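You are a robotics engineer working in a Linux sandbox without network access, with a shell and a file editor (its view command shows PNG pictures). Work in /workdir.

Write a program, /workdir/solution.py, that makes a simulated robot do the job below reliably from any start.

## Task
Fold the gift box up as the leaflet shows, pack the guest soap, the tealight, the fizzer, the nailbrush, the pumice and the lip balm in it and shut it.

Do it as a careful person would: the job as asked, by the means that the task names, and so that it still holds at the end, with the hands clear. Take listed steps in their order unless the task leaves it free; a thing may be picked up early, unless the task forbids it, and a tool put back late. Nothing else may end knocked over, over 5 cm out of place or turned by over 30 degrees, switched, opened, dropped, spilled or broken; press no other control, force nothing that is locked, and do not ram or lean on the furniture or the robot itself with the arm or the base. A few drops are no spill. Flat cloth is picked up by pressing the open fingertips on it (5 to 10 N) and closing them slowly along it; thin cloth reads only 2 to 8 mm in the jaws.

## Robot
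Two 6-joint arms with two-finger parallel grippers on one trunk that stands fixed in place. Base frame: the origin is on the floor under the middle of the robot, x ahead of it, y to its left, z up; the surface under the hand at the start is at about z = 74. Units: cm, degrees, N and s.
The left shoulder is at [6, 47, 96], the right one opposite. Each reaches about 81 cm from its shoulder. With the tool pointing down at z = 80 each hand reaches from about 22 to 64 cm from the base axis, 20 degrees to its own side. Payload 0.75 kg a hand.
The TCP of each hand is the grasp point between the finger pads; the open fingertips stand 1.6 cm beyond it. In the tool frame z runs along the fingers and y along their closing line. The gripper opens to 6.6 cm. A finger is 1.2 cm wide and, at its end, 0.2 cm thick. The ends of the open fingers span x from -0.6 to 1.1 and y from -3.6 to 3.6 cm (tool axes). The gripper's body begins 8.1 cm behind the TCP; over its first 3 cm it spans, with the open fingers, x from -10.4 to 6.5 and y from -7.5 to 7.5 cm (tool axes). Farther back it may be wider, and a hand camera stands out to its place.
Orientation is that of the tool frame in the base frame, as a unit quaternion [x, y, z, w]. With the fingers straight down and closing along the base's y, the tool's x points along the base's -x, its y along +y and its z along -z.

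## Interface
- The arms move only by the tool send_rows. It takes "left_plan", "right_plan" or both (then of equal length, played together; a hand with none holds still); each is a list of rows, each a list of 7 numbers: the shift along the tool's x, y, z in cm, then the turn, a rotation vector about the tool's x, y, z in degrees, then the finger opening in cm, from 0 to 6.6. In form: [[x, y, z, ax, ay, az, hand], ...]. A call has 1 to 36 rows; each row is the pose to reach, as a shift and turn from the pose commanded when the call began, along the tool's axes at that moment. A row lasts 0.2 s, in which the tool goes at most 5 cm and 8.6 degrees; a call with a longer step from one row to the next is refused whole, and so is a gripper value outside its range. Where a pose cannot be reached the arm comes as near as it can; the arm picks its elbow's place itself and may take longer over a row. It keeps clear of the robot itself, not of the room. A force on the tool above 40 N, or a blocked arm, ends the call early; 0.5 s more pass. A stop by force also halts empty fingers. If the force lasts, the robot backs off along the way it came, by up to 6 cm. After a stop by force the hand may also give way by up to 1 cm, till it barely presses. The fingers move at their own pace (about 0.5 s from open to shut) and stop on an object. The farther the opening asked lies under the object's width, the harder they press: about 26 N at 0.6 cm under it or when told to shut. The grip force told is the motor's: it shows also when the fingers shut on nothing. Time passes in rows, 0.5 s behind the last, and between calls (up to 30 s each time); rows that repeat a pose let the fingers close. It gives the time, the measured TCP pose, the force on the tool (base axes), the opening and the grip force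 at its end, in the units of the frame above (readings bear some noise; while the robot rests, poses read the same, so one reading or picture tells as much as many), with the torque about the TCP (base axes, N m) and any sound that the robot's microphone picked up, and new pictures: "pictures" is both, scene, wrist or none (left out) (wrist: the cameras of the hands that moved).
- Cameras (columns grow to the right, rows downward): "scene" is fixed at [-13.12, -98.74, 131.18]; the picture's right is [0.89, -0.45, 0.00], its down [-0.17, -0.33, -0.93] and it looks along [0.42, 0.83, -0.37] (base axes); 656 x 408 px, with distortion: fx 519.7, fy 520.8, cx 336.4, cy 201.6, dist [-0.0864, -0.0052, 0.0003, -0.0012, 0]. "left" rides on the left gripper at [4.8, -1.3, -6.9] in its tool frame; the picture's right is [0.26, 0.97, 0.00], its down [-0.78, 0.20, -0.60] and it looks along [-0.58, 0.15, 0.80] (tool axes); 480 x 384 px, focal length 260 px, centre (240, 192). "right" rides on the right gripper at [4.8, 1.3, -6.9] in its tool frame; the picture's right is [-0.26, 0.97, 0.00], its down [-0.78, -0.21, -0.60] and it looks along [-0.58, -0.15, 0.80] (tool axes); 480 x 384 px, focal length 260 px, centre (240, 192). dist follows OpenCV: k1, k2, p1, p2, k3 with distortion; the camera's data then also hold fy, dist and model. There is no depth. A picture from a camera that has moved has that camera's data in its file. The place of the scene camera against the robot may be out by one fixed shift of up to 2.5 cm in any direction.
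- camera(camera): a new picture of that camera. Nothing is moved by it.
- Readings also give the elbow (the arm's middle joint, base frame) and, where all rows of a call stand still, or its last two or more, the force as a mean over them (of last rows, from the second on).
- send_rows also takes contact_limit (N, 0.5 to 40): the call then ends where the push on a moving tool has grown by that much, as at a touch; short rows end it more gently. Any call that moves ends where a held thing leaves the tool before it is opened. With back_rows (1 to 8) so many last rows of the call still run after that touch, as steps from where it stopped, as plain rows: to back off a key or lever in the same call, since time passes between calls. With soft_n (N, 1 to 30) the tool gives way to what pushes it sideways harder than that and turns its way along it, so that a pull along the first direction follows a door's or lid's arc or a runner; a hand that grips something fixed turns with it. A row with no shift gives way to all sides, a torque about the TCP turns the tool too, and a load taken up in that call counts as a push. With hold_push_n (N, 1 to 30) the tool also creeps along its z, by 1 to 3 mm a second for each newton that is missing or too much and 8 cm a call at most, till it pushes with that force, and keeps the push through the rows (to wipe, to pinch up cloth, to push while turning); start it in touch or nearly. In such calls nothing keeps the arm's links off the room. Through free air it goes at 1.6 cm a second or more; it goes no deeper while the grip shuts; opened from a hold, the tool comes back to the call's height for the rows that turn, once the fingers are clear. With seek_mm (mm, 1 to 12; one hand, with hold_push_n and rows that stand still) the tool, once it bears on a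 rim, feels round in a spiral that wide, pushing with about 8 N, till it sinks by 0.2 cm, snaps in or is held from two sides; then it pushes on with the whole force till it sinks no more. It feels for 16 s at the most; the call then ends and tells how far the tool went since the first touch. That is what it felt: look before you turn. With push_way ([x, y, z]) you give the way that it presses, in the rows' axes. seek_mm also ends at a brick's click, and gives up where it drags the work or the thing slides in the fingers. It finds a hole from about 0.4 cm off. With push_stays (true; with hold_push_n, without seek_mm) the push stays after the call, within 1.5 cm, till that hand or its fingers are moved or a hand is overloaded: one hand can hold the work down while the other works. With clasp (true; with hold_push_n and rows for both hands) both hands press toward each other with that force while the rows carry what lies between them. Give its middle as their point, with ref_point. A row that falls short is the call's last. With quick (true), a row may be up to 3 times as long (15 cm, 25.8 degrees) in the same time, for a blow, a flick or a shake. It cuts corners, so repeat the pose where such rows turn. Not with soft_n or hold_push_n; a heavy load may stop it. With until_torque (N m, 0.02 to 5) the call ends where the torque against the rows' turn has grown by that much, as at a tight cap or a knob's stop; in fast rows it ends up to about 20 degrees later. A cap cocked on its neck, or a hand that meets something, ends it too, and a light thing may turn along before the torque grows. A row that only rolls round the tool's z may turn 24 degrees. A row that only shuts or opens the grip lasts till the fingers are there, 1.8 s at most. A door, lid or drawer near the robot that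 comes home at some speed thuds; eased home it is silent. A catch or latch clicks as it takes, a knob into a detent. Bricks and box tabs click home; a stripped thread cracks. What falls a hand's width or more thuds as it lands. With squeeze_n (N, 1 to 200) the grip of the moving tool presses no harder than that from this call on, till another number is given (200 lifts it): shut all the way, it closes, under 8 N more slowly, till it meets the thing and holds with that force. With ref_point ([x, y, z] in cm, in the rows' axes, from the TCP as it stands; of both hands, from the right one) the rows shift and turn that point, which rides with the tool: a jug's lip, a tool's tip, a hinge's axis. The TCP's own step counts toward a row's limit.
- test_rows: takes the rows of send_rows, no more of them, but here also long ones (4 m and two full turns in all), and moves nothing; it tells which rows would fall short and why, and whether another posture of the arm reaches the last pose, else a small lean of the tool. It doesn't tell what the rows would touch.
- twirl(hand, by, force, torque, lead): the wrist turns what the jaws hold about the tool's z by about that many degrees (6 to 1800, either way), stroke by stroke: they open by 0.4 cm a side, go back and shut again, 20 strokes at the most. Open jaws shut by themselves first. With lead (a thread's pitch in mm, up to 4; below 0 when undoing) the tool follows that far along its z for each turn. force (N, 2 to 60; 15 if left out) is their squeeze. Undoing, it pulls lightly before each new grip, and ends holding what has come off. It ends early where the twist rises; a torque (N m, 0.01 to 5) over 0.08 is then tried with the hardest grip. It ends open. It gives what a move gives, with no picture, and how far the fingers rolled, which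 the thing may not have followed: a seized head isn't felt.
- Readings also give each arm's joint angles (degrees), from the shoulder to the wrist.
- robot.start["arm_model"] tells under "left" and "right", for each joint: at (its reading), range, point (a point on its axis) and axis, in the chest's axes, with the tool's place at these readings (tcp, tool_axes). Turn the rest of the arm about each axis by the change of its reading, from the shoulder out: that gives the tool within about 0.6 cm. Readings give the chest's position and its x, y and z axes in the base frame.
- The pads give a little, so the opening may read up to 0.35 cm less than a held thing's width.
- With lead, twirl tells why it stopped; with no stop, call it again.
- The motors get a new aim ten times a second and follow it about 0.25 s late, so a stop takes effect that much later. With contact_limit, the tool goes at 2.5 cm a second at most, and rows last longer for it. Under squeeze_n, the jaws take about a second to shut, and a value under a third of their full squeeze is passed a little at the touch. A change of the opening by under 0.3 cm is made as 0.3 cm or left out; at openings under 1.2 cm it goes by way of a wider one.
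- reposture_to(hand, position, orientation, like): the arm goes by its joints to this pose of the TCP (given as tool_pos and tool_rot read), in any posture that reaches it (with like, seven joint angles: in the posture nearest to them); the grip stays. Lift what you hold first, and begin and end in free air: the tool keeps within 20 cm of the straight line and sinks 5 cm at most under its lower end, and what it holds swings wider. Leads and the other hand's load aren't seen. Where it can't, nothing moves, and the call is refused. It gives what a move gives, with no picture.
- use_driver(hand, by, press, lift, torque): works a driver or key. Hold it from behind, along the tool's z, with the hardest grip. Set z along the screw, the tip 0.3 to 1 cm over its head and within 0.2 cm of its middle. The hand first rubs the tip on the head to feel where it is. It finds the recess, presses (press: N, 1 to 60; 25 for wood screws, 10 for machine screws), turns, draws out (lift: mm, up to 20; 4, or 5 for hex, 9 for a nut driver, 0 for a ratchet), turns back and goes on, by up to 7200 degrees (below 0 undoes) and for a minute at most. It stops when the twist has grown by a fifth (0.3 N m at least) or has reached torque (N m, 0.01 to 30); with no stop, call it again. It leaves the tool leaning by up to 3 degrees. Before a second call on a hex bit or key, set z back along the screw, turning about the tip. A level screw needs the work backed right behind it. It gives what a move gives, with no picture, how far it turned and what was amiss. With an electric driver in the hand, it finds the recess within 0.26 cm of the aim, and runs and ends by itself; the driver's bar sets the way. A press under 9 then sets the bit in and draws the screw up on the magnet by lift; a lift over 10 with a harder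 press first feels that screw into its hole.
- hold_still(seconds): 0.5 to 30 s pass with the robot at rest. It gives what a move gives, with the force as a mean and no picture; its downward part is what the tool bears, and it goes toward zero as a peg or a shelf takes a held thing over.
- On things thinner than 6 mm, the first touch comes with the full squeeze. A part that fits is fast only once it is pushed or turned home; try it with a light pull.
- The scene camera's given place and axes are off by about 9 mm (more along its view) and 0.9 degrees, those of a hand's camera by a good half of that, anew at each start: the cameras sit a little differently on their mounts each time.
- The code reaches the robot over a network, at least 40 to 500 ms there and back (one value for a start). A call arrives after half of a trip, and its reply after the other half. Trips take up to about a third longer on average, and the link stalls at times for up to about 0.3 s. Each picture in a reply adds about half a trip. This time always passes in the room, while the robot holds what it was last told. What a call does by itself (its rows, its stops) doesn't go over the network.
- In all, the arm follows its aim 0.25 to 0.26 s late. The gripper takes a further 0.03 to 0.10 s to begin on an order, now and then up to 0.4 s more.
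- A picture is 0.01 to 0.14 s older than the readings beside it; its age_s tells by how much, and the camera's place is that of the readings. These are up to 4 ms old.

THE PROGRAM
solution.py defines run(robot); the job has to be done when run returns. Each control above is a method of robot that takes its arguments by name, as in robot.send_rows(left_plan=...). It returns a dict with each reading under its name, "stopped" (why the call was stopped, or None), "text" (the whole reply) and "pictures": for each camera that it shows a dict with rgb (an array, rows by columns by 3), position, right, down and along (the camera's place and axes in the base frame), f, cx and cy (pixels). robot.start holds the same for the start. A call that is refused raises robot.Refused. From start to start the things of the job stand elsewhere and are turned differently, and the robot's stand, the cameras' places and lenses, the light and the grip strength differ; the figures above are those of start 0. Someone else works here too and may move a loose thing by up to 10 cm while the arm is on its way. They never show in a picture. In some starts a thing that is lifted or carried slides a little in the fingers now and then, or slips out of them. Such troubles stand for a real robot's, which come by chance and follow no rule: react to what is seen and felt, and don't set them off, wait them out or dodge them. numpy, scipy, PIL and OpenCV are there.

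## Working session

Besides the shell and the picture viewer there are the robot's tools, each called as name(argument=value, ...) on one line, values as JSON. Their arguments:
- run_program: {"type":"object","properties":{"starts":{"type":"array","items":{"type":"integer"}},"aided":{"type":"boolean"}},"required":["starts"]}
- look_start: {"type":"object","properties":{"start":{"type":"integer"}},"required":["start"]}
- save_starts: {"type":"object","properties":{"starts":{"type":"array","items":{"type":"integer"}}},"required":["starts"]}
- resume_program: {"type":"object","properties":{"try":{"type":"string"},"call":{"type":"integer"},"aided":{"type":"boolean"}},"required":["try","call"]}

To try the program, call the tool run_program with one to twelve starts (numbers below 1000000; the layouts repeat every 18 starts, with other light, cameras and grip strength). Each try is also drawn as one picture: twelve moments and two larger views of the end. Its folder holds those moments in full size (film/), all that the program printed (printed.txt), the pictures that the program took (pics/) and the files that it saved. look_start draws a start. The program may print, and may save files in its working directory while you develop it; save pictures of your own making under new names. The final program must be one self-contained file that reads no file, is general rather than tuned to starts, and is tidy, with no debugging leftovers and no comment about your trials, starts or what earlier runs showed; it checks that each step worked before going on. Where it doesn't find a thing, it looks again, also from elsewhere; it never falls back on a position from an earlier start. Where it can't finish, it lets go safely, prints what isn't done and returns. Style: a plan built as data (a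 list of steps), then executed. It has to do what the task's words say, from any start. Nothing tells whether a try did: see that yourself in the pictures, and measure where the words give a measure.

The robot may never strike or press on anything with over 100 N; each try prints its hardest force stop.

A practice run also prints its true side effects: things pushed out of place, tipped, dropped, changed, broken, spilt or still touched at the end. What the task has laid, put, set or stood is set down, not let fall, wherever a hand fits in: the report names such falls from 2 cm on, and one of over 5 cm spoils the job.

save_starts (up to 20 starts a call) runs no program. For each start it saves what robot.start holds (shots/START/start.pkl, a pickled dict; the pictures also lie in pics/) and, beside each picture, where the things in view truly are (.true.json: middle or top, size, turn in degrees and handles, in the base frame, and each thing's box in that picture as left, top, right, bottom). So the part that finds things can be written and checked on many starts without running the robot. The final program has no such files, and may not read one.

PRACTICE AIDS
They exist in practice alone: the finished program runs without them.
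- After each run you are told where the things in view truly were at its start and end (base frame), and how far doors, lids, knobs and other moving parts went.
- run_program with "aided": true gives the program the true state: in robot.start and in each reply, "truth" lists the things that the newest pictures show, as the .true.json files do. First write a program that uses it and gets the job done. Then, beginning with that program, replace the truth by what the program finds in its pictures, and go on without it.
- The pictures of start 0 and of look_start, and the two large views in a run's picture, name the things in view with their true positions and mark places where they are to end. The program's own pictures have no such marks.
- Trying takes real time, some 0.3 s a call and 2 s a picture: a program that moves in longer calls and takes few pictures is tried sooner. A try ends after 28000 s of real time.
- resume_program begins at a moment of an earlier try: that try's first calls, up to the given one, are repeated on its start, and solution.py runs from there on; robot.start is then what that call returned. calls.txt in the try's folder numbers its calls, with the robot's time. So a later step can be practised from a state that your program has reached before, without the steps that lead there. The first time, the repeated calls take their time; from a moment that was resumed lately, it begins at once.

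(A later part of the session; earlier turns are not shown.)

```bash
cd /workdir && cat src/j_work.py
```

```text
# ---------------------------------------------------------------- moving among the things on the table

HOME = vec(25, -5, 90, 0, 80, 0)
MOST_FORCE = 38
MOST_HOLD = 35
UNCHARTED = vec(72, 0, 88), np.eye(3), vec(14, 40, 14)


class Bench:
    """Both hands at the box: what is known of the table, and the moves that all steps are made of."""

    def __init__(self, hands):
        self.hands = hands
        self.box = None
        self.doubts = dict.fromkeys(PANELS, 0.0)
        self.edge = 38.0
        self.leaflet = UNCHARTED
        self.wares = {}
        self.packed = {}
        self.holder = None
        self.depth = dict.fromkeys(hands.arms, 0.0)
        self.turned, self.tried = None, []

    def things(self, without=None):
        """What stands on the table beside the box, as blocks."""
        return [self.leaflet] + [WARES[name].block(place) for name, place in self.wares.items() if name != without]

    def blocks(self, spare=0.0):
        return [(middle, axes, half + spare) for middle, axes, half in self.box.blocks() + self.things()]

    # ------------------------------------------------------------ through free air

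    def leg(self, arm, begin, end, opening, blocks, want=1.5):
        """A course with some room between two postures, with the shoulder raised as far as it has to be, or None."""
        times = np.linspace(0, 1, 17)
        for lift in (0, 5, 12, 22, 32):
            course = begin + np.outer(times, end - begin) - np.outer(lift * np.sin(np.pi * times), (0, 1, 0, 0, 0, 0))
            tips, rots = map(np.array, zip(*map(arm.pose, course)))
            free = np.min([*room(tips, rots, opening, blocks), apart(tips, rots, opening, self.hands.other(arm))], 0)
            if np.all(free > np.minimum(want, np.minimum(free[0] + 4 * times, free[-1] + 4 - 4 * times)) - 0.05):
                return course

    def route(self, arm, q, opening, spare, want=1.5):
        """Rows that take an arm through free air to these readings, or None; the fingers move in the middle of the way."""
        blocks = self.blocks(spare)

        def ways_out(joints, gap):
            """Courses that lead from a posture into freer air."""
            yield [joints[None]]
            tip, rot = arm.pose(joints)
            for way in (6 * UP, -7 * rot[:, 2], 6 * UP - 8 * rot[:, 2], 14 * UP, 16 * UP - 12 * rot[:, 2],
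                        vec(6, 0, 12), vec(8, -8 * arm.sign, 8), vec(-5, -8 * arm.sign, 14)):
                there, margin = arm.reach(tip + way, rot)
                first = self.leg(arm, joints, there, gap, blocks, want) if margin > 0 else None
                if first is not None:
                    yield [first]
                    second = self.leg(arm, there, np.append(HOME[:5], there[5]), gap, blocks)
                    if second is not None:
                        yield [first, second]

        ends = [], []
        for options in zip_longest(ways_out(arm.aim, arm.opening), ways_out(q, opening)):
            for side, option in enumerate(options):
                if option is None:
                    continue
                ends[side].append(option)
                for out, back in product(*([option] if k == side else ends[k] for k in (0, 1))):
                    middle = self.leg(arm, out[-1][-1], back[-1][-1], max(opening, arm.opening), blocks)
                    if middle is not None:
                        parts = ([(course, arm.opening) for course in out] + [(middle, opening)]
                                 + [(course[::-1], opening) for course in back[::-1]])
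                        return [row for course, gap in parts if len(course) > 1
                                for row in self.hands.follow(arm, course, gap)]
        return self.route(arm, q, opening, spare, want - 0.7) if want > 0.5 else None

    def play(self, plans, rest=0, **options):
        if not self.hands.play(plans, rest, **options):
            raise Failed(self.hands.reply["stopped"] or "a hand fell short of its path")

    def travel(self, arm, q, opening, spare=0.0, picture=False):
        """Take an arm to these readings; the other one makes way unless it holds the box."""
        if self.holder and self.holder[0] is arm:
            self.let_go()
        self.hands.anchor(arm)
        rows, other = self.route(arm, q, opening, spare), self.hands.other(arm)
        if rows is None and not self.holder:
            self.hands.anchor(other)
            self.play({other: self.route(other, np.append(HOME[:5], other.aim[5]), other.opening, spare)})
            rows = self.route(arm, q, opening, spare)
        if rows is None:
            raise Failed("the %s hand finds no free way" % arm.name)
        self.play({arm: rows}, 2 * picture, pictures="wrist" if picture else None)

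    def park(self, arm):
        if np.abs(arm.aim - HOME)[:5].max() > 1:
            self.travel(arm, np.append(HOME[:5], arm.aim[5]), arm.opening)

    def withdraw(self, arm):
        """Open the fingers on what they hold and lift the hand out, the way that has the most room."""
        wanted = min(arm.gap + 1, WIDE_OPEN) if self.packed else WIDE_OPEN
        opening = max(arm.opening, wanted if arm.gap > 0.12 else 0)
        tip, rot = arm.pose()
        options = [(sum(min(room(tip + share * way, rot, opening, self.blocks())) for share in (0.3, 0.6, 1)), k, way)
                   for k, way in enumerate((6 * UP, -6 * rot[:, 2], 4 * UP - 3 * rot[:, 2], *(4 * UP + 3 * np.cross(UP, w)
                                            for w in (rot[:, 0], -rot[:, 0], rot[:, 1], -rot[:, 1]))))
                   if arm.reach(tip + way, rot)[1] > 0]
        arm.steady = False
        if options and min(room(tip, rot, opening, self.blocks())) < 3:
            self.hands.move(arm, [(tip, rot, opening)] * 3 + [(tip + max(options)[2], rot)], 5, squeeze_n=200)

    def recover(self):
        """Bring both hands into free air, the holding one last."""
        arms = sorted(self.hands.arms, key=lambda arm: arm.steady)
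        self.holder, self.depth = None, dict.fromkeys(arms, 0.0)
        for move, arm in product((self.withdraw, self.park), arms):
            with suppress(Failed, self.hands.robot.Refused):
                move(arm)

    # ------------------------------------------------------------ keeping the box in sight

    def expect(self, angles, doubt):
        self.box = self.box.bent(angles)
        self.doubts |= dict.fromkeys(angles, doubt)

    def glance(self, arm, search=False):
        """Follow the box in the picture that an arm's camera has now. Says whether it fits."""
        view = self.hands.view(arm)
        box, doubts, share = track(view, self.box, self.doubts, 0.7)
        for tip in (self.box.tip, 1 - self.box.tip) if 15 < self.box.slope < 60 else (self.box.tip,):
            if share < 0.5 and search:
                lying = self.box.tipped(tip)
                place = match_box(view.card_map(), lying, view.camera[0], 13, 45)
                box, doubts, share = track(view, lying.at(place), self.doubts, 1.2)
        if share >= 0.5:
            self.box, self.doubts = box, {name: doubt and max(doubt, 2.0) for name, doubt in doubts.items()}
        return share >= 0.5

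    def look(self, *panels, busy=None):
        """Look at the box, from elsewhere if need be, till it is made out and the angles of some panels are known."""
        arms = [arm for arm in self.hands.arms if arm is not busy and not arm.steady]
        used = []
        for _ in range(4):
            targets = np.concatenate([self.box.corners(name) for name in ("base", *panels)])
            options = []
            for arm in arms:
                q, eyes, seen = vantages(arm, self.hands.other(arm), targets, self.blocks(), (25, 32, 39))
                worth = seen.mean(1) - 0.002 * np.abs(q - arm.aim).max(1)
                for name in panels:
                    sight = self.box.on(name, PANELS[name].length) - eyes
                    worth += 15 * np.abs(sight @ self.box.frame(name)[1][:, 0]) / np.sum(sight ** 2, 1) / len(panels)
                for eye in used:
                    worth -= np.exp(-np.linalg.norm(eyes - eye, axis=1) / 10)
                options += [(worth.max(), arm, q[worth.argmax()], eyes[worth.argmax()])] if len(q) else []
            if not options:
                break
            _, arm, q, eye = max(options, key=lambda option: option[0])
            used.append(eye)
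            self.travel(arm, q, WIDE_OPEN, picture=True)
            if self.glance(arm, search=True) and all(self.doubts[name] < 5 for name in panels):
                return
        raise Failed("the box is not made out")

    def arrive(self, arm, stroke, turn_of_hand):
        """Take a hand to the start of a stroke, and make sure that the box still lies where it did."""
        planned = self.box
        self.enter(arm, stroke, turn_of_hand, picture=True)
        if not self.glance(arm):
            self.look()
            self.check_place(planned)
            if not self.holder:
                self.park(self.hands.other(arm))
            self.enter(arm, stroke, turn_of_hand)
        self.check_place(planned)

    def check_place(self, planned):
        if np.linalg.norm(wrap(self.box.place - planned.place) / (1.5, 1.5, 8)) > 1 or self.box.tip != planned.tip:
            raise Failed("the box has moved")

    def scout(self, arm, targets, count, ranges):
        """Views from which an arm's camera covers some points of the table."""
        q, _, seen = vantages(arm, self.hands.other(arm), targets, self.blocks(), ranges)
        wanted = np.ones(len(targets))
        for _ in range(min(count, len(q))):
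            k = (seen @ wanted / len(targets) - 0.0006 * np.abs(q - arm.aim).max(1)).argmax()
            self.travel(arm, q[k], WIDE_OPEN, picture=True)
            wanted[seen[k]] *= 0.2
            seen[np.abs(q - q[k]).max(1) < 25] = False
            yield self.hands.view(arm)

    # ------------------------------------------------------------ in touch

    def aim(self, arm, stroke, turn_of_hand, touch):
        tip, rot = stroke.pose(touch, turn_of_hand)
        return *arm.pressing(tip + self.depth[arm] * UP, rot, touch.force), touch.opening

    def run(self, arm, stroke, turn_of_hand, touches, speed=5.0, rest=1, **options):
        """Play touches of a stroke, while the holding hand leans against their level push."""
        plans = {arm: []}
        for touch in touches:
            rows = self.hands.line(arm, [self.aim(arm, stroke, turn_of_hand, touch)], speed, (plans[arm] or [None])[-1])
            plans[arm] += rows
            if self.holder and self.holder[0] is not arm:
                other, hold, held = self.holder
                press = hold.touches[-1]
                press = press._replace(force=press.force - touch.force * (0.6, 0.6, 0))
                begin = plans[other][-1][0] if plans.setdefault(other, []) else other.aim
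                end = other.reach(*self.aim(other, hold, held, press)[:2])[0]
                plans[other] += [(begin + (end - begin) * (k + 1) / len(rows), other.opening) for k in range(len(rows))]
        self.play({mover: rows for mover, rows in plans.items()
                   if mover is arm or max(np.abs(q - mover.aim).max() for q, _ in rows) > 0.15}, rest, **options)

    def miss(self, arm, stroke, touch):
        """How far the fingertip is from where a touch wants it."""
        tip, rot = arm.pose()
        return tip - self.depth[arm] * UP - stroke.pose(touch, touch.pitch.T @ rot)[0]

    def steps_to(self, arm, stroke, turn_of_hand, touch):
        """Touches that lead to one in steps so short that the robot is not stopped if the fingertip cannot follow."""
        shares = np.linspace(0, 1, 11)
        for _ in range(4):
            step = self.aim(arm, stroke, turn_of_hand, touch)[0] - arm.goal[0]
            forces = np.outer(shares, np.linalg.solve(arm.softness(), step)) - arm.force
            share = shares[np.linalg.norm(forces, axis=1) < MOST_FORCE].max(initial=0)
            if share:
                yield touch._replace(point=touch.point - (1 - share) * step)
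            if share in (0, 1):
                return

    def drive(self, arm, stroke, turn_of_hand, touches):
        """Play touches one by one and adapt the push so that the fingertip keeps up."""
        extra = 0.0
        for k, touch in enumerate(touches + touches[-1:] * 7):
            for part in self.steps_to(arm, stroke, turn_of_hand, touch.harder(extra)):
                self.run(arm, stroke, turn_of_hand, [part], 6.0, 0)
            way = unit(touch.force)
            lag = -self.miss(arm, stroke, touch) @ way
            extra = np.clip(extra + 0.6 * lag / (way @ arm.softness() @ way), -0.7 * np.linalg.norm(touch.force), 14)
            if k >= len(touches) - 1 and lag < 0.25:
                break

    def run_both(self, workers, pairs):
        """Play pairs of touches with both arms, each with its stroke and its hand's turn."""
        plans = {arm: [(arm.aim, 0)] for arm, _, _ in workers}
        for pair in pairs:
            for (arm, stroke, turn_of_hand), touch in zip(workers, pair):
                end = arm.reach(*self.aim(arm, stroke, turn_of_hand, touch)[:2])[0]
                plans[arm] += [(q, 0) for q in np.linspace(plans[arm][-1][0], end, 4)[1:]]
        self.play(plans, 1)

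    def enter(self, arm, stroke, turn_of_hand, **options):
        first = stroke.touches[0]
        self.travel(arm, arm.reach(*stroke.pose(first, turn_of_hand))[0], first.opening, **options)

    def put_hold(self, arm, hold, turn_of_hand):
        """Press on the box where it now lies, as hard as the hold asks or as the force reading leaves room for."""
        shift = self.box.point(0, 0) - hold.touches[0].box.point(0, 0)
        *touches, press = (touch._replace(point=touch.point + shift) for touch in hold.touches)
        self.box = self.box.tipped(press.box.tip)
        self.run(arm, hold, turn_of_hand, touches[1:2] * 2 + touches[-2:-1], 7 if self.box.tip else 10)
        self.run(arm, hold, turn_of_hand, [touches[-1], press.harder(-8)], 3)
        press = press.harder(np.clip((MOST_HOLD - np.linalg.norm(arm.force)) / 1.25, 3, 8) - 8)
        self.run(arm, hold, turn_of_hand, [press], 3)
        self.holder = arm, hold._replace(touches=[*touches, press]), turn_of_hand
        arm.steady, arm.drag = True, np.zeros(6)
        self.run(arm, hold, turn_of_hand, [press], rest=0)

    def let_go(self):
        """The holding hand leaves the box, which may rock forward then if it was tipped."""
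        if self.holder:
            arm, hold, turn_of_hand = self.holder
            self.park(self.hands.other(arm))
            arm.steady, self.holder = False, None
            self.run(arm, hold, turn_of_hand, [hold.touches[-2], hold.touches[-3], hold.touches[1]], 8, 0)
            if self.box.tip:
                self.run(arm, hold, turn_of_hand, hold.touches[:1], rest=5, pictures="wrist")
                if not self.glance(arm):
                    self.look()
        self.depth = dict.fromkeys(self.hands.arms, 0.0)

    # ------------------------------------------------------------ bringing the box to where the hands can work

    def can_go(self, place):
        """Whether the box stays on the table and off the other things, at a place and on its way there."""
        rim = (edge_points(self.box, np.arange(0, len(EDGE_POINTS), 4))[0] - self.box.point(0, 0))
        step = vec(*(place - self.box.place)[:2], wrap(place[2] - self.box.place[2]))
        gaps = [distance(rim @ rot_z(share * step[2]).T + self.box.point(0, 0) + share * step * (1, 1, 0),
                         self.things()).min() for share in np.linspace(0, 1, 7)]
        return place[0] > self.edge + 6.5 and min(gaps) >= min(gaps[0], 1.0)

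    def ferry(self, box, place):
        """The best worth, arm, stroke and turn of the hand with which the box is taken to a place."""
        sides = [side for side in ("right side", "left side") if box.angles[side] > 75]
        options = [(0.0, None, None, None)]
        for arm, stroke in product(self.hands.arms, [carrying(box, side, place) for side in sides] or [sliding(box, place)]):
            turns, worth = rank(arm, stroke, self.things())
            options += [(worth[0], arm, stroke, turns[0])] if len(turns) else []
        return max(options, key=lambda option: option[0])

    def station(self, worth_at, liked):
        """A place that the box can be taken to, near a liked one, that is worth more than the present one, or None.
        The liked one is given for a lid toward the robot's right."""
        here, flat = self.box.place, max(self.box.angles["right side"], self.box.angles["left side"]) <= 75
        places = np.array(list(product(np.arange(34, 52, 1.5), np.arange(-15, 16, 2.5), np.arange(140, 221, 10.0))))
        costs = np.linalg.norm((places - liked) / (2, 5, 12), axis=1)
        if cos(here[2]) > 0:
            places = places * (1, -1, -1) + (0, 0, 180)
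        if flat:
            costs[np.abs(wrap(places[:, 2] - here[2])) > np.abs(wrap(places[:, 2] - here[2])).min()] = np.inf
            places[:, 2] = here[2]
        costs += 0.3 * np.linalg.norm(wrap(places - here) / (2, 5, 12), axis=1)
        costs[np.linalg.norm(wrap(places - here) / (1, 1, 5), axis=1) < 1] = np.inf
        best, tried = (worth_at(self.box) + 0.03, None), 0
        while best[0] < 0.33 and tried < 40 and np.isfinite(costs.min()):
            place = places[costs.argmin()]
            costs[costs.argmin()] = np.inf
            if self.can_go(place):
                tried += 1
                worth = worth_at(self.box.at(place).tipped(0))
                if worth > best[0] and self.ferry(self.box, place)[0] > 0.1:
                    best = worth, place
                costs += (0.8 if worth < 0.1 else 0.2) * np.exp(-np.sum((wrap(places - place) / (2, 5, 12)) ** 2, 1))
        return best[1]

    def shift(self, place):
        _, arm, stroke, turn_of_hand = self.ferry(self.box, place)
        if arm is None:
            raise Failed("no hand can take the box")
        self.park(self.hands.other(arm))
        self.arrive(arm, stroke, turn_of_hand)
        touches = stroke.touches[1:]
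        self.run(arm, stroke, turn_of_hand, touches[:1], 8, 1)
        self.run(arm, stroke, turn_of_hand, touches[1:2], 8, 0)
        self.run(arm, stroke, turn_of_hand, touches[2:3], 3, 3)
        begin = arm.pose()[0]
        try:
            self.run(arm, stroke, turn_of_hand, touches[3:-2], 4, 2)
        finally:
            done = np.linalg.norm(arm.pose()[0] - begin) / (np.linalg.norm(touches[-3].point - touches[2].point) + 1e-6)
            self.box = self.box.at(place if done > 0.8 else self.box.place + done * wrap(place - self.box.place)).tipped(0)
        self.run(arm, stroke, turn_of_hand, touches[-2:-1], 3, 2)
        self.run(arm, stroke, turn_of_hand, touches[-1:], 8, 0)
        self.look()

    def settle(self, worth_at, liked):
        """Leave the box where it is if the place is worth enough, else take it to a better one."""
        self.let_go()
        for enough in (0.25, 0.15, 0.1):
            place = None if worth_at(self.box) >= enough else self.station(worth_at, liked)
            if place is None:
                return
            self.shift(place)

    def prepare(self, make, liked):
        """Bring the box to where the stroke and a hold that make gives can be done, put the hold on and bring the
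        working hand to its start. Gives that arm and its turn, which is unlike those that failed at this step."""
        @cache
        def shared(box):
            work, holds = make(box)
            if work is None:
                return 0, None
            fresh = np.ones(len(work.turns), bool)
            for failed in self.tried:
                fresh &= np.einsum("nij,ij->n", work.turns, rot_z(box.place[2]) @ failed) < 1 + 2 * cos(12)
            work = work._replace(turns=work.turns[fresh])
            holds = [hold for hold in holds if hold.touches[-1].point[0] > self.edge + 1]
            return *cast(self.hands.arms, work, holds, self.things()), work

        self.settle(lambda box: shared(box)[0], liked)
        if shared(self.box)[1] is None:
            self.tried = []
            raise Failed("no way is found for the hands")
        _, arm, turn_of_hand, held, hold, work = shared(self.box)
        other = self.hands.other(arm)
        self.turned = rot_z(-self.box.place[2]) @ turn_of_hand
        self.park(arm)
        self.arrive(other, hold, held)
        self.put_hold(other, hold, held)
        self.arrive(arm, work, turn_of_hand)
        return arm, turn_of_hand
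```

```bash
cd /workdir && cat src/k_steps.py src/l_plan.py
```

```text
# ---------------------------------------------------------------- the steps

def chart_table(bench):
    """Calibrate on the flat box, then find the table's edge, the leaflet and the things to pack."""
    place, views = survey(bench.hands)
    bench.box = Box(place)
    for arm in bench.hands.arms:
        bench.park(arm)
    for arm in bench.hands.arms:
        views += bench.scout(arm, table_side(arm, 24), 3, (36, 44, 52))
        bench.park(arm)
    chart = Chart(views, 0, bench.edge)
    bench.edge = min(chart.near_edge(), place[0] - 8)
    bench.leaflet = chart.leaflet(bench.edge)
    bench.wares = find_wares(views, WARES, bench.edge, bench.blocks())
    for name in WARES:
        if name not in bench.wares:
            search(bench, name)


def table_side(arm, edge):
    return np.array([(x, -arm.sign * y, TABLE) for x in np.arange(edge, 77, 4) for y in range(10, 55, 4)])


def side_of(panel):
    return 1 if panel.startswith("right") else -1 if panel.startswith("left") else 0


def overhang(bench, box, panel, along):
    """Whether a flat panel's edge hangs over that of the table; None where the two are too close to tell."""
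    ends = [box.on(panel, PANELS[panel].length + away, along)[0] - bench.edge for away in (0, 1.3)]
    return True if max(ends) < -1.2 else False if min(ends) > 1 else None


def pry(bench, arm, turn_of_hand, panel, along, hinge, push):
    """Lift a flat panel by its edge till its crease keeps it off the table."""
    slips = 0
    for aside in (0, 0, 0.7, -0.7, 0):
        hanging = bool(overhang(bench, bench.box, panel, along))
        stroke = prying(bench.box, panel, along + aside, hinge, push + 2 * min(slips, 2), hanging)
        touches = stroke.touches
        for _ in range(3):
            bench.run(arm, stroke, turn_of_hand, touches[1:3])
            high = 0 if hanging else bench.miss(arm, stroke, touches[2])[2]
            bench.depth[arm] += np.clip(high, -0.8, 0.8)
            if abs(high) < 0.25:
                break
        bench.run(arm, stroke, turn_of_hand, touches[3:7])
        at_edge = bench.miss(arm, stroke, touches[6])
        if at_edge @ stroke.facing > 1.1 and at_edge[2] > 0.15:
            above = touches[1]._replace(point=touches[1].point + (1.3 + at_edge @ stroke.facing) * stroke.facing)
            bench.run(arm, stroke, turn_of_hand, [above, touches[0]], 8)
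            bench.look()
            bench.enter(arm, stroke, turn_of_hand)
            continue
        bench.run(arm, stroke, turn_of_hand, touches[7:13], 1.2)
        drift = bench.miss(arm, stroke, touches[12]) - at_edge
        slipped = drift @ stroke.facing > 1.5 or drift[2] > 0.62
        slips += slipped
        bench.run(arm, stroke, turn_of_hand, touches[13:] + touches[:1], 8, 2, pictures="wrist")
        bench.expect({hinge: bench.box.angles[hinge] + (0 if slipped else 9)}, 8)
        if slipped and bench.glance(arm) and bench.box.angles[hinge] < 3:
            continue
        bench.look(hinge)
        if lifted(bench.box, panel):
            return
        bench.enter(arm, stroke, turn_of_hand)
    raise Failed("the %s stays flat" % hinge)


def lifted(box, panel):
    return box.on(panel, PANELS[panel].length, 0, -CARD / 2)[2] > TABLE + 0.5


class Fold(NamedTuple):
    """Where along its edge and how far in a panel is taken, where the card may be held down meanwhile,
    how far the panel is bent over, and the angle that it has to keep."""
    along: float
    under: float
    holds: tuple
    bend: float
    least: float


def lid_is_free(bench, box):
    """Whether the lid, its wings and its flap are clear of the things on the table."""
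    spots = [box.on(name, out * PANELS[name].length, along * PANELS[name].half)
             for name in family("lid") for out in np.linspace(0, 1, 6) for along in np.linspace(-1, 1, 7)]
    return distance(np.array(spots), bench.things()).min() > 0.5


def fold_up(bench, panel, fold, station):
    """Pry a panel up and bend it so far over that it springs back to the angle that it has to keep."""
    along, under, holds, bend, least = fold
    if bench.box.angles[panel] >= least:
        return
    if bench.box.angles[panel] > 60:
        bend = min(bend + 10, 172)

    def make(box):
        laid = box.tipped(int(PANELS[panel].parent == "lid"))
        if laid.tip and not lid_is_free(bench, laid):
            return None, []
        stroke = bending(laid.bent({panel: max(box.angles[panel], 12)}), panel, along, under, bend)
        if not lifted(laid, panel):
            hanging = overhang(bench, laid, panel, along)
            first = prying(laid, panel, along, panel, 10, hanging)
            stroke = None if hanging is None else first._replace(touches=first.touches + stroke.touches)
        return stroke, [holding(box, -side_of(panel) * x, y, 23) for x, y in holds]

    arm, turn_of_hand = bench.prepare(make, station)
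    if not lifted(bench.box, panel):
        pry(bench, arm, turn_of_hand, panel, along, panel, 10)
    for _ in range(3):
        stroke = bending(bench.box, panel, along, under, bend)
        bench.enter(arm, stroke, turn_of_hand)
        bench.expect({panel: 0.6 * (bend - 13)}, 90)
        bench.run(arm, stroke, turn_of_hand, stroke.touches[1:-10])
        bench.expect({ear: -20 for ear in family(panel)[1:]}, 45)
        bench.drive(arm, stroke, turn_of_hand, stroke.touches[-10:-5])
        bench.run(arm, stroke, turn_of_hand, stroke.touches[-5:])
        bench.look(panel)
        if bench.box.angles[panel] >= least:
            break
        if bench.box.angles[panel] < 28:
            bench.expect({panel: 0}, 2)
            raise Failed("the finger did not get under the %s" % panel)
        if bench.box.angles[panel] > least - 25:
            bend = min(bend + (least + 4 - bench.box.angles[panel]) / 0.6, 172)
    if bench.box.angles[panel] < least - 4:
        raise Failed("the %s springs back too far" % panel)


def turn_in(bench, ear, station):
    """Sweep an ear in so far that it springs back to about square."""
    end = np.sign(PANELS[ear].crease[1])
    side, bend = PANELS[ear].parent, 155
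    if bench.doubts[ear] > 5:
        bench.look(ear)
    if bench.box.angles[ear] >= 78:
        return
    arm, turn_of_hand = bench.prepare(lambda box: (sweeping(box, ear, bend), [
        holding(box, -side_of(ear) * x, -end * y, 15) for x, y in ((2, 2), (4, 3.5), (0, 4))]), station)
    for _ in range(3):
        stroke = sweeping(bench.box, ear, bend)
        bench.enter(arm, stroke, turn_of_hand)
        bench.expect({ear: 50}, 100)
        bench.expect({side: bench.box.angles[side]}, 6)
        bench.run(arm, stroke, turn_of_hand, stroke.touches[1:10], 8, 3)
        bench.run(arm, stroke, turn_of_hand, stroke.touches[10:], 7)
        bench.expect({ear: 88}, 100)
        bench.look(ear)
        if bench.box.angles[ear] >= 78:
            break
        bend = min(bend + 8, 170)
    else:
        raise Failed("the %s springs back too far" % ear)
    if bench.box.angles[side] < 89:
        square_side(bench, arm, sweeping(bench.box, ear, bend), turn_of_hand, side)


def square_side(bench, arm, stroke, turn_of_hand, side):
    """Give a side that leans out a firmer press than the one that ends the stroke on its ear."""
    press, near, above = stroke.touches[-3:]
    bench.enter(arm, stroke._replace(touches=[above]), turn_of_hand)
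    bench.run(arm, stroke, turn_of_hand, [near, press.harder(4)], 4, 2)
    bench.run(arm, stroke, turn_of_hand, [near, above], 4)
    bench.expect({side: bench.box.angles[side] + 2}, 6)
    bench.look(side)


def front_shut(box):
    return box.angles["front wall"] > 82 and box.angles["wall top"] + box.angles["inner wall"] > 168


def work_wall(bench, worker, touches, speed=3, rest=1, **options):
    """Play touches at the front wall. It comes and goes between the fingers, which the robot takes for a lost thing."""
    for _ in range(3):
        try:
            return bench.run(*worker, touches, speed, rest, **options)
        except Failed as trouble:
            if "left the tool" not in str(trouble):
                raise
            touches = touches[-1:]


def roll_over(bench, worker):
    """Raise the front wall and turn its inner half down; where that catches on the ears, ease off and come again."""
    arm, stroke, _ = worker
    work_wall(bench, worker, stroke.touches[1:7])
    for touch in stroke.touches[7:-9]:
        work_wall(bench, worker, [touch])
    for ease in (0, 7, 14, 3):
        for touch in rolling(stroke.touches[0].box, ease).touches[-9:-5]:
            for part in bench.steps_to(*worker, touch):
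                work_wall(bench, worker, [part])
        if bench.miss(arm, stroke, touch)[2] < 1:
            for touch in stroke.touches[-5:]:
                work_wall(bench, worker, [touch])
            return
    raise Failed("the inner wall catches on the ears")


def pinch_front(bench, worker):
    """Pinch the doubled wall shut. Where its tabs jam on the base, a rock of the hand lifts them over it."""
    arm, box = worker[0], bench.box
    work_wall(bench, worker, [astride(box, 0.4, 0.01)], rest=3)
    for push in (4, 4, 8, 8, 12, 12, 14):
        if arm.gap > 1.3:
            work_wall(bench, worker, [astride(box, 0.8, 0.01, -4, push, tilt) for tilt in (-7, 0, 7, 14, 7)]
                      + [astride(box, 0.8, 0.01, 0, 2)], rest=2)
    if arm.gap > 1.3:
        raise Failed("the tabs jam on the base")


def click_front(bench, worker):
    """Press the doubled wall down, held in the fingers or else from above, till both tabs click."""
    arm, box, hands = worker[0], bench.box, bench.hands
    for squeeze in (12, 20, 200):
        if hands.clicks < 2:
            work_wall(bench, worker, [astride(box, max(arm.pose()[0][2] - TABLE, 0.8), 1.6), astride(box, 2.2, 1.6)], 5, 2)
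            work_wall(bench, worker, [astride(box, 2.2, 0.01)], rest=5, squeeze_n=squeeze)
            for down in (8, 14, 20):
                if hands.clicks < 2:
                    work_wall(bench, worker, [astride(box, 2, 0.01, down)], rest=2)
            work_wall(bench, worker, [astride(box, 1.6, 0.01)], 5, 0)
    work_wall(bench, worker, [astride(box, 1.6, 2.4)], 5, 2, squeeze_n=200)
    work_wall(bench, worker, [astride(box, 4, 4), astride(box, 8, WIDE_OPEN)], 5)
    if hands.clicks == 1:
        work_wall(bench, worker, [on_front(box, 3), on_front(box, 2)], 5, 3)
        work_wall(bench, worker, [on_front(box, 0, 8), on_front(box, 0, 16)], rest=2)
        work_wall(bench, worker, [on_front(box, 5)], 6)
    if not hands.clicks:
        raise Failed("the tabs do not click in")


def lock_front(bench, station):
    """Raise the front wall, roll its inner half over the ears and click its tabs into the base."""
    if not front_shut(bench.box):
        bench.hands.clicks = 0
    if bench.hands.clicks:
        return
    if bench.box.angles["front wall"] < 30 and not lifted(bench.box, "inner wall"):
        arm, turn_of_hand = bench.prepare(lambda box: (prying(box, "inner wall", 0, "front wall", 8, False),
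                                                       [holding(box, 0, y, 20) for y in (4, 6)]), station)
        pry(bench, arm, turn_of_hand, "inner wall", 0, "front wall", 8)
    arm, turn_of_hand = bench.prepare(lambda box: (rolling(box), [holding(box, 0, y, 22) for y in (1, 3, 5)]), station)
    worker = arm, rolling(bench.box), turn_of_hand
    bench.expect(rolled(50, 70), 90)
    try:
        roll_over(bench, worker)
        bench.turned = None
        pinch_front(bench, worker)
        click_front(bench, worker)
    finally:
        if bench.hands.clicks:
            bench.expect(rolled(89, 179), 1)
    bench.look("front wall")
    if not front_shut(bench.box):
        raise Failed("the front wall is not locked")


def raise_back(bench, bend, least, station):
    """Hold the back wall down and swing the tray up to it, so that only its crease bends and not the lid's."""
    def make(box):
        stroke = rearing(box, bend)
        return stroke, [holding(box, 0, 9.8, 22, [touch.box for touch in stroke.touches[-7:-4]])]

    if bench.box.angles["back wall"] < least:
        arm, turn_of_hand = bench.prepare(make, station)
        stroke = rearing(bench.box, bend)
        bench.expect({"back wall": 33}, 90)
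        bench.run(arm, stroke, turn_of_hand, stroke.touches[1:-4], 4, 2)
        bench.run(arm, stroke, turn_of_hand, stroke.touches[-4:])
        bench.look("back wall")
    if bench.box.angles["back wall"] < least:
        raise Failed("the back wall springs back too far")


def set_down(bench, station):
    """Bring a box that lies on its back wall down onto its base."""
    bench.let_go()
    if bench.box.tip:
        bench.settle(lambda box: bench.ferry(box, box.place)[0], station)
    if bench.box.tip:
        bench.shift(bench.box.place)
    if bench.box.tip:
        raise Failed("the box stays on its back wall")


TUCKED, LEVEL = 166, 178


def shutting_strokes(box):
    last = lowering(box)[-1].box
    return shutting(box), [steadying(box, 0, 18, [last.bent({"lid": last.angles["lid"] + more}) for more in (0, 4, 8)])]


def lid_under(bench, arm):
    """The lid's angle as the fingertip that presses on it tells."""
    _, y, z = (arm.pose()[0] - bench.box.point(0, 7.3, 4.84)) @ rot_z(bench.box.place[2])
    return 94.6 - heading((-y, z))


def tuck_flap(bench, station):
    """Push the lid over and lead its flap in behind the front wall."""
    if bench.box.angles["lid"] > 25:
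        bench.expect({"flap": 60}, 70)
        bench.look("flap")
    arm, turn_of_hand = bench.prepare(shutting_strokes, station)
    box = bench.box.bent({"flap": min(bench.box.angles["flap"], 80)})
    pusher, tucker = (arm, shutting(box), turn_of_hand), bench.holder
    other, hold, _ = tucker
    bench.expect({"back wall": 60, "lid": 50}, 90)
    bench.run(*pusher, lowering(box)[1:], 4)
    other.steady, bench.holder = False, None
    clear = Touch(box.point(0, -11, 8.5), box)
    bench.run(*tucker, [hold.touches[-3], clear], 6)
    bench.run(*pusher, [pressing(box, np.clip(122 - box.angles["flap"], 55, 62), 3.5)], 3)
    box = box.bent({"lid": lid_under(bench, arm)})
    if box.angles["lid"] > 68:
        raise Failed("the lid has gone down too early")
    bench.run(*tucker, [on_flap(box, box.angles["lid"], box.angles["flap"], away) for away in (2.5, 1)], 4)
    pairs = tucking(box, 112)
    bench.run_both((pusher, tucker), pairs[:5])
    bench.run_both((pusher, tucker), pairs[5:])
    bench.run_both((pusher, tucker), leaving(box))
    bench.run(*tucker, [clear], 8, 0)
    if lid_under(bench, arm) < 79:
        raise Failed("the flap does not go in")
    pat_lid(bench, *pusher)


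def pat_lid(bench, arm, stroke, turn_of_hand):
    """Press the lid home, lift the hand off and see how the lid stays."""
    touches = patting(bench.box).touches
    bench.run(arm, stroke, turn_of_hand, touches[2:3], 3, 2)
    bench.run(arm, stroke, turn_of_hand, touches[3:], 3)
    bench.expect({"back wall": 88, "lid": 93}, 90)
    bench.expect({"flap": 86}, 2)
    bench.park(bench.hands.other(arm))
    bench.look("lid")


def shut_lid(bench, station):
    """Tuck the lid's flap in, and press the lid till it lies level."""
    if bench.box.slope < TUCKED:
        tuck_flap(bench, station)
    for _ in range(2):
        if TUCKED <= bench.box.slope < LEVEL:
            stroke = patting(bench.box)
            arm, (turns, _) = max(((arm, rank(arm, stroke, bench.things())) for arm in bench.hands.arms),
                                  key=lambda option: option[1][1].max(initial=0))
            if not len(turns):
                raise Failed("no hand reaches the lid")
            bench.park(bench.hands.other(arm))
            bench.enter(arm, stroke, turns[0])
            pat_lid(bench, arm, stroke, turns[0])
    if bench.box.slope < LEVEL:
        raise Failed("the lid does not stay shut")


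# ---------------------------------------------------------------- packing

GRIP = 10


def inside(box, place):
    return bool(np.all(np.abs((place - box.place)[:2] @ rot_z(box.place[2])[:2, :2]) < (9, 7.4)))


def contents(bench, box):
    return [WARES[name].block(slot_place(box, slot), TABLE + 2 * CARD) for name, slot in bench.packed.items()]


def sight_ware(bench, views, name, reach=3):
    """Note where views show a thing, and any other that is not packed yet. Says whether they show it.
    Within a reach of where it last lay its shape is enough, for it may have turned over."""
    names = [other for other in WARES if other not in bench.packed]
    found = find_wares(views, names, bench.edge, bench.box.blocks() + [bench.leaflet])
    if name not in found:
        found |= find_inside(views[-1], name, bench.box, contents(bench, bench.box))
    if name not in found:
        likes = find_wares(views, [name], bench.edge, bench.box.blocks() + bench.things(name), 0.2)
        found |= {name: place for place in likes.values() if np.hypot(*(place - bench.wares.get(name, 0))[:2]) < reach}
    bench.wares |= {other: place for other, place in found.items() if other == name or other not in bench.wares
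                    or np.hypot(*(place - bench.wares[other])[:2]) < 12}
    return name in found


def search(bench, name):
    """Look for a thing round where it last lay, then all over the table. Says whether it was found."""
    areas = [(arm, table_side(arm, bench.edge + 2), 4, (30, 38, 46)) for arm in bench.hands.arms]
    if name in bench.wares:
        last = vec(*bench.wares[name][:2], TABLE)
        areas.sort(key=lambda area: area[0].sign * last[1])
        areas[:0] = [(areas[0][0], middle + vec(*product((-8, 0, 8), (-8, 0, 8), (0,))), 2, (28, 35, 42))
                     for middle in (last, bench.box.point(0, 0))]
    views = []
    for arm, *area in areas:
        bench.park(bench.hands.other(arm))
        for view in bench.scout(arm, *area):
            views.append(view)
            if sight_ware(bench, [view], name):
                return True
    return bool(views) and sight_ware(bench, views, name, np.inf)


def slot_place(box, slot):
    return vec(*box.point(*slot[:2])[:2], box.place[2] + slot[2])


def lean_of(turns):
    """How far hands lean about their closing line, toward their camera's side or away from it."""
    return np.round(np.degrees(np.arcsin(turns[..., 2, 0])))


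class Haul(NamedTuple):
    """A thing's way to a target in the box or on the table; the fingers close across it, or askew by an angle."""
    name: str
    target: tuple
    boxed: bool
    skew: float = 0

    @property
    def width(self):
        return WARES[self.name].size[1 if abs(self.skew) < 45 else 0]

    def held_by(self, arm):
        return -0.6 < arm.gap - self.width < 0.6 + abs(self.skew) / 30

    def stroke(self, box, place, play):
        yaws = range(0, 360, 15) if WARES[self.name].round else (0, 180)
        turns = ramps(rot_z(place[2] + self.skew)[:, 1], (0,), yaws, range(0, 46, 9))
        return handling(box, vec(*place[:2], TABLE + CARD * inside(box, place)), turns,
                        min(self.width + play + abs(self.skew) / 25, WIDE_OPEN))

    def taking(self, box, place):
        return self.stroke(box, place, 1.2 if inside(box, place) else 2.4)

    def putting(self, box):
        return self.stroke(box, slot_place(box, self.target) if self.boxed else vec(*self.target), 0.5)


def share_haul(bench, box, haul):
    """The best worth, arm and turns of its hand for a haul; the hand leans alike at both ends."""
    best = 0.0, None, None, None
    things = bench.things(haul.name) + contents(bench, box)
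    for arm in bench.hands.arms:
        takes, taking = rank(arm, haul.taking(box, bench.wares[haul.name]), things)
        if len(takes):
            puts, putting = rank(arm, haul.putting(box), things)
            worth = (0.8 * np.minimum(taking[:, None], putting) + 0.1 * (taking[:, None] + putting)
                     - 0.002 * np.abs(lean_of(puts))) * (lean_of(takes)[:, None] == lean_of(puts))
            if worth.size and worth.max() > best[0]:
                i, k = np.unravel_index(worth.argmax(), worth.shape)
                best = worth.max(), arm, takes[i], puts[k]
    return best


def grip(bench, haul, arm, stroke, turn_of_hand):
    """Shut the fingers gently; where they stop short because their tips drag on the floor, raise them a little."""
    down = stroke.touches[-1]
    for rise in (0, 0.4, 0.8):
        bench.run(arm, stroke, turn_of_hand, [down._replace(point=down.point + rise * UP, opening=0.01)],
                  rest=7, squeeze_n=GRIP)
        if haul.held_by(arm):
            return
        if arm.gap < haul.width:
            break
    raise Failed("the %s is not in the fingers" % haul.name)


def take_ware(bench, haul):
    """Grip a thing where it lies. Gives the arm, its stroke and its hand's turns for both ends of the haul."""
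    name = haul.name
    for _ in range(4):
        _, arm, take, put = share_haul(bench, bench.box, haul)
        if arm is None:
            raise Failed("no way is found to move the %s" % name)
        planned = bench.wares[name]
        bench.park(bench.hands.other(arm))
        bench.enter(arm, haul.taking(bench.box, planned), take, picture=True)
        if not sight_ware(bench, [bench.hands.view(arm)], name) and not search(bench, name):
            raise Failed("the %s is not found" % name)
        twist = wrap(2 * (bench.wares[name] - planned)[2]) / 2
        if np.hypot(*(bench.wares[name] - planned)[:2]) < 1.5 and abs(twist) < 15:
            break
    else:
        raise Failed("the %s does not lie still" % name)
    stroke, take = haul.taking(bench.box, bench.wares[name]), rot_z(twist) @ take
    _, near, down = stroke.touches
    bench.enter(arm, stroke, take)
    bench.run(arm, stroke, take, [near, down], 7, 2)
    grip(bench, haul, arm, stroke, take)
    return arm, stroke, take, put


def bring(bench, arm, stroke, turn_of_hand, **options):
    bench.travel(arm, arm.reach(*stroke.pose(stroke.touches[0], turn_of_hand))[0], 0.01, 1.5, **options)


def lay_ware(bench, haul, arm, stroke, turn_of_hand):
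    """Set the held thing down from above, and lift the hand off it."""
    above, near, down = stroke.touches
    bench.run(arm, stroke, turn_of_hand, [touch._replace(opening=0.01)
                                          for touch in (above, near, down._replace(force=-1.5 * UP))], 6, 2)
    if not haul.held_by(arm):
        raise Failed("the %s has slipped out" % haul.name)
    bench.run(arm, stroke, turn_of_hand, [down], rest=3)
    bench.run(arm, stroke, turn_of_hand, [near, above], 8, 0, squeeze_n=200)
    bench.run(arm, stroke, turn_of_hand, [above._replace(opening=WIDE_OPEN)], rest=3, pictures="wrist")


def carry_ware(bench, haul):
    """Take a thing to its target, or after a trouble back to where it lay. Gives the arm, which is left above it."""
    arm, stroke, take, put = take_ware(bench, haul)
    planned = bench.box
    try:
        bench.run(arm, stroke, take, [stroke.touches[0]._replace(opening=0.01)], 10, 0)
        bring(bench, arm, haul.putting(bench.box), put, picture=haul.boxed)
        if haul.boxed and not bench.glance(arm):
            bench.look(busy=arm)
            bench.park(bench.hands.other(arm))
        bench.check_place(planned)
        lay_ware(bench, haul, arm, haul.putting(bench.box), put)
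    except (Failed, bench.hands.robot.Refused):
        if haul.held_by(arm):
            tip, rot = arm.pose()
            bench.hands.move(arm, [(np.maximum(tip, (-np.inf, -np.inf, TABLE + 8.5)), rot)])
            bring(bench, arm, stroke, take)
            lay_ware(bench, haul, arm, stroke, take)
        else:
            bench.wares[haul.name] = vec(*arm.pose()[0][:2], 0)
        raise
    return arm


def fetch(bench, name):
    """Move a thing that the hand reaches only at a slant to a free spot nearer to its arm."""
    place = bench.wares[name]
    spots = np.array(list(product(np.arange(bench.edge + 7, 54, 2), np.sign(place[1]) * np.arange(20, 50, 2), (TABLE,))))
    spots = spots[distance(spots, bench.box.blocks() + bench.things(name)) > 7]
    spots = spots[np.argsort(np.hypot(spots[:, 0] - 44, np.abs(spots[:, 1]) - 38))[:12:4]]
    hauls = [Haul(name, (*spot[:2], angle), False, skew) for spot in spots for angle, skew in (
        [(0, 0)] if WARES[name].round else product((0, 45, -45, 90), (0, 15, -15, 30, -30, 90, 78, 102)))]
    if not hauls:
        raise Failed("there is no free spot for the %s" % name)
    haul = max(hauls, key=lambda h: share_haul(bench, bench.box, h)[0] / (1 + abs(h.skew) / 60))
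    carry_ware(bench, haul)
    bench.wares[name] = vec(*haul.target)


def pack(bench, name, slot):
    """Lay a thing in its place in the box."""
    haul = Haul(name, slot, True)
    if name not in bench.wares and not search(bench, name):
        raise Failed("the %s is not found" % name)
    place = bench.wares[name]
    if not inside(bench.box, place):
        stroke = haul.taking(Box((-100, 0, 0)), place)
        upright = stroke._replace(turns=stroke.turns[np.abs(lean_of(stroke.turns)) < 20])
        if max(rank(arm, upright, bench.things(name))[1].max(initial=0) for arm in bench.hands.arms) < 0.2:
            fetch(bench, name)
        lid_side = bench.wares[name][1] * bench.box.way(0, 1)[1] > 0
        bench.settle(lambda box: share_haul(bench, box, haul)[0], (37, -7 if lid_side else 7, 180))
    if inside(bench.box, place) and not share_haul(bench, bench.box, haul)[0]:
        slot = wrap(place - bench.box.place) @ rot_z(bench.box.place[2])
    else:
        arm = carry_ware(bench, haul)
        bench.glance(arm)
        if covered(bench.hands.view(arm), bench.box.point(*slot[:2], CARD + 1.6)) < -0.5:
            raise Failed("the %s is not in its place" % name)
    del bench.wares[name]
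    bench.packed[name] = slot


# ---------------------------------------------------------------- the plan

class Step(NamedTuple):
    what: str
    action: Callable
    arguments: tuple = ()


MIDDLE = 40, 0, 180
SIDE = Fold(0, 1.2, ((3, 0), (6, 0)), 168, 88)
WING = Fold(-0.8, 1.5, ((3, 17), (3, 14), (0, 13)), 168, 89)
FLAP = Fold(0, 1.5, ((0, 15), (0, 13.5)), 118, 58)
SLOTS = {"guest soap": (-4.6, 3.0, 90), "tealight": (0.9, -2.4, 0), "fizzer": (5.3, -2.4, 0),
         "nailbrush": (0.0, 3.0, 90), "pumice": (4.7, 3.0, 90), "lip balm": (-4.3, -3.0, 0)}


def make_plan(box):
    """The steps of the job. Each fold names the place of the box at which the arms reach it best."""
    near, far = ("right", "left") if cos(box.place[2]) < 0 else ("left", "right")
    return [
        Step("fold up the near side", fold_up, (near + " side", SIDE, (42, 0, 180))),
        Step("fold up the far side", fold_up, (far + " side", SIDE, (37, 0, 180))),
        *(Step("turn in the %s front ear" % side, turn_in, (side + " front ear", MIDDLE)) for side in (far, near)),
        Step("roll the front wall over and lock it", lock_front, (MIDDLE,)),
        *(Step("turn in the %s back ear" % side, turn_in, (side + " back ear", MIDDLE)) for side in (far, near)),
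        Step("raise the back wall", raise_back, (80, 25, MIDDLE)),
        Step("fold the far wing of the lid", fold_up, (far + " wing", WING, (40, 8, 170))),
        Step("fold the flap of the lid", fold_up, ("flap", FLAP, (40, 8, 175))),
        Step("fold the near wing of the lid", fold_up, (near + " wing", WING, (40, 10, 195))),
        Step("set the box on its base", set_down, (MIDDLE,)),
        *(Step("pack the " + name, pack, (name, slot)) for name, slot in SLOTS.items()),
        Step("shut the lid", shut_lid, (MIDDLE,))]


def attempt(bench, step, tries=9):
    """Do a step; after a trouble get the hands clear, look again and go on from what is seen."""
    bench.tried = []
    for count in range(tries):
        bench.turned = None
        try:
            if count and bench.box:
                bench.look(*(name for name, doubt in bench.doubts.items() if doubt > 5))
            step.action(bench, *step.arguments)
            return True
        except (Failed, bench.hands.robot.Refused) as trouble:
            print("Trying to %s: %s." % (step.what, trouble))
            bench.tried += [] if bench.turned is None else [bench.turned]
            bench.recover()
    return False


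def finish(bench):
    bench.let_go()
    for arm in bench.hands.arms:
        bench.park(arm)


def run(robot):
    bench = Bench(Hands(robot))
    if not attempt(bench, Step("find the box and the things", chart_table)):
        print("Nothing is done: the box was not found.")
        return
    plan = make_plan(bench.box)
    while plan and attempt(bench, plan[0]):
        plan.pop(0)
    attempt(bench, Step("take the hands clear", finish), 1)
    print("Not done: %s." % "; ".join(step.what for step in plan) if plan else "The box is folded, packed and shut.")
```

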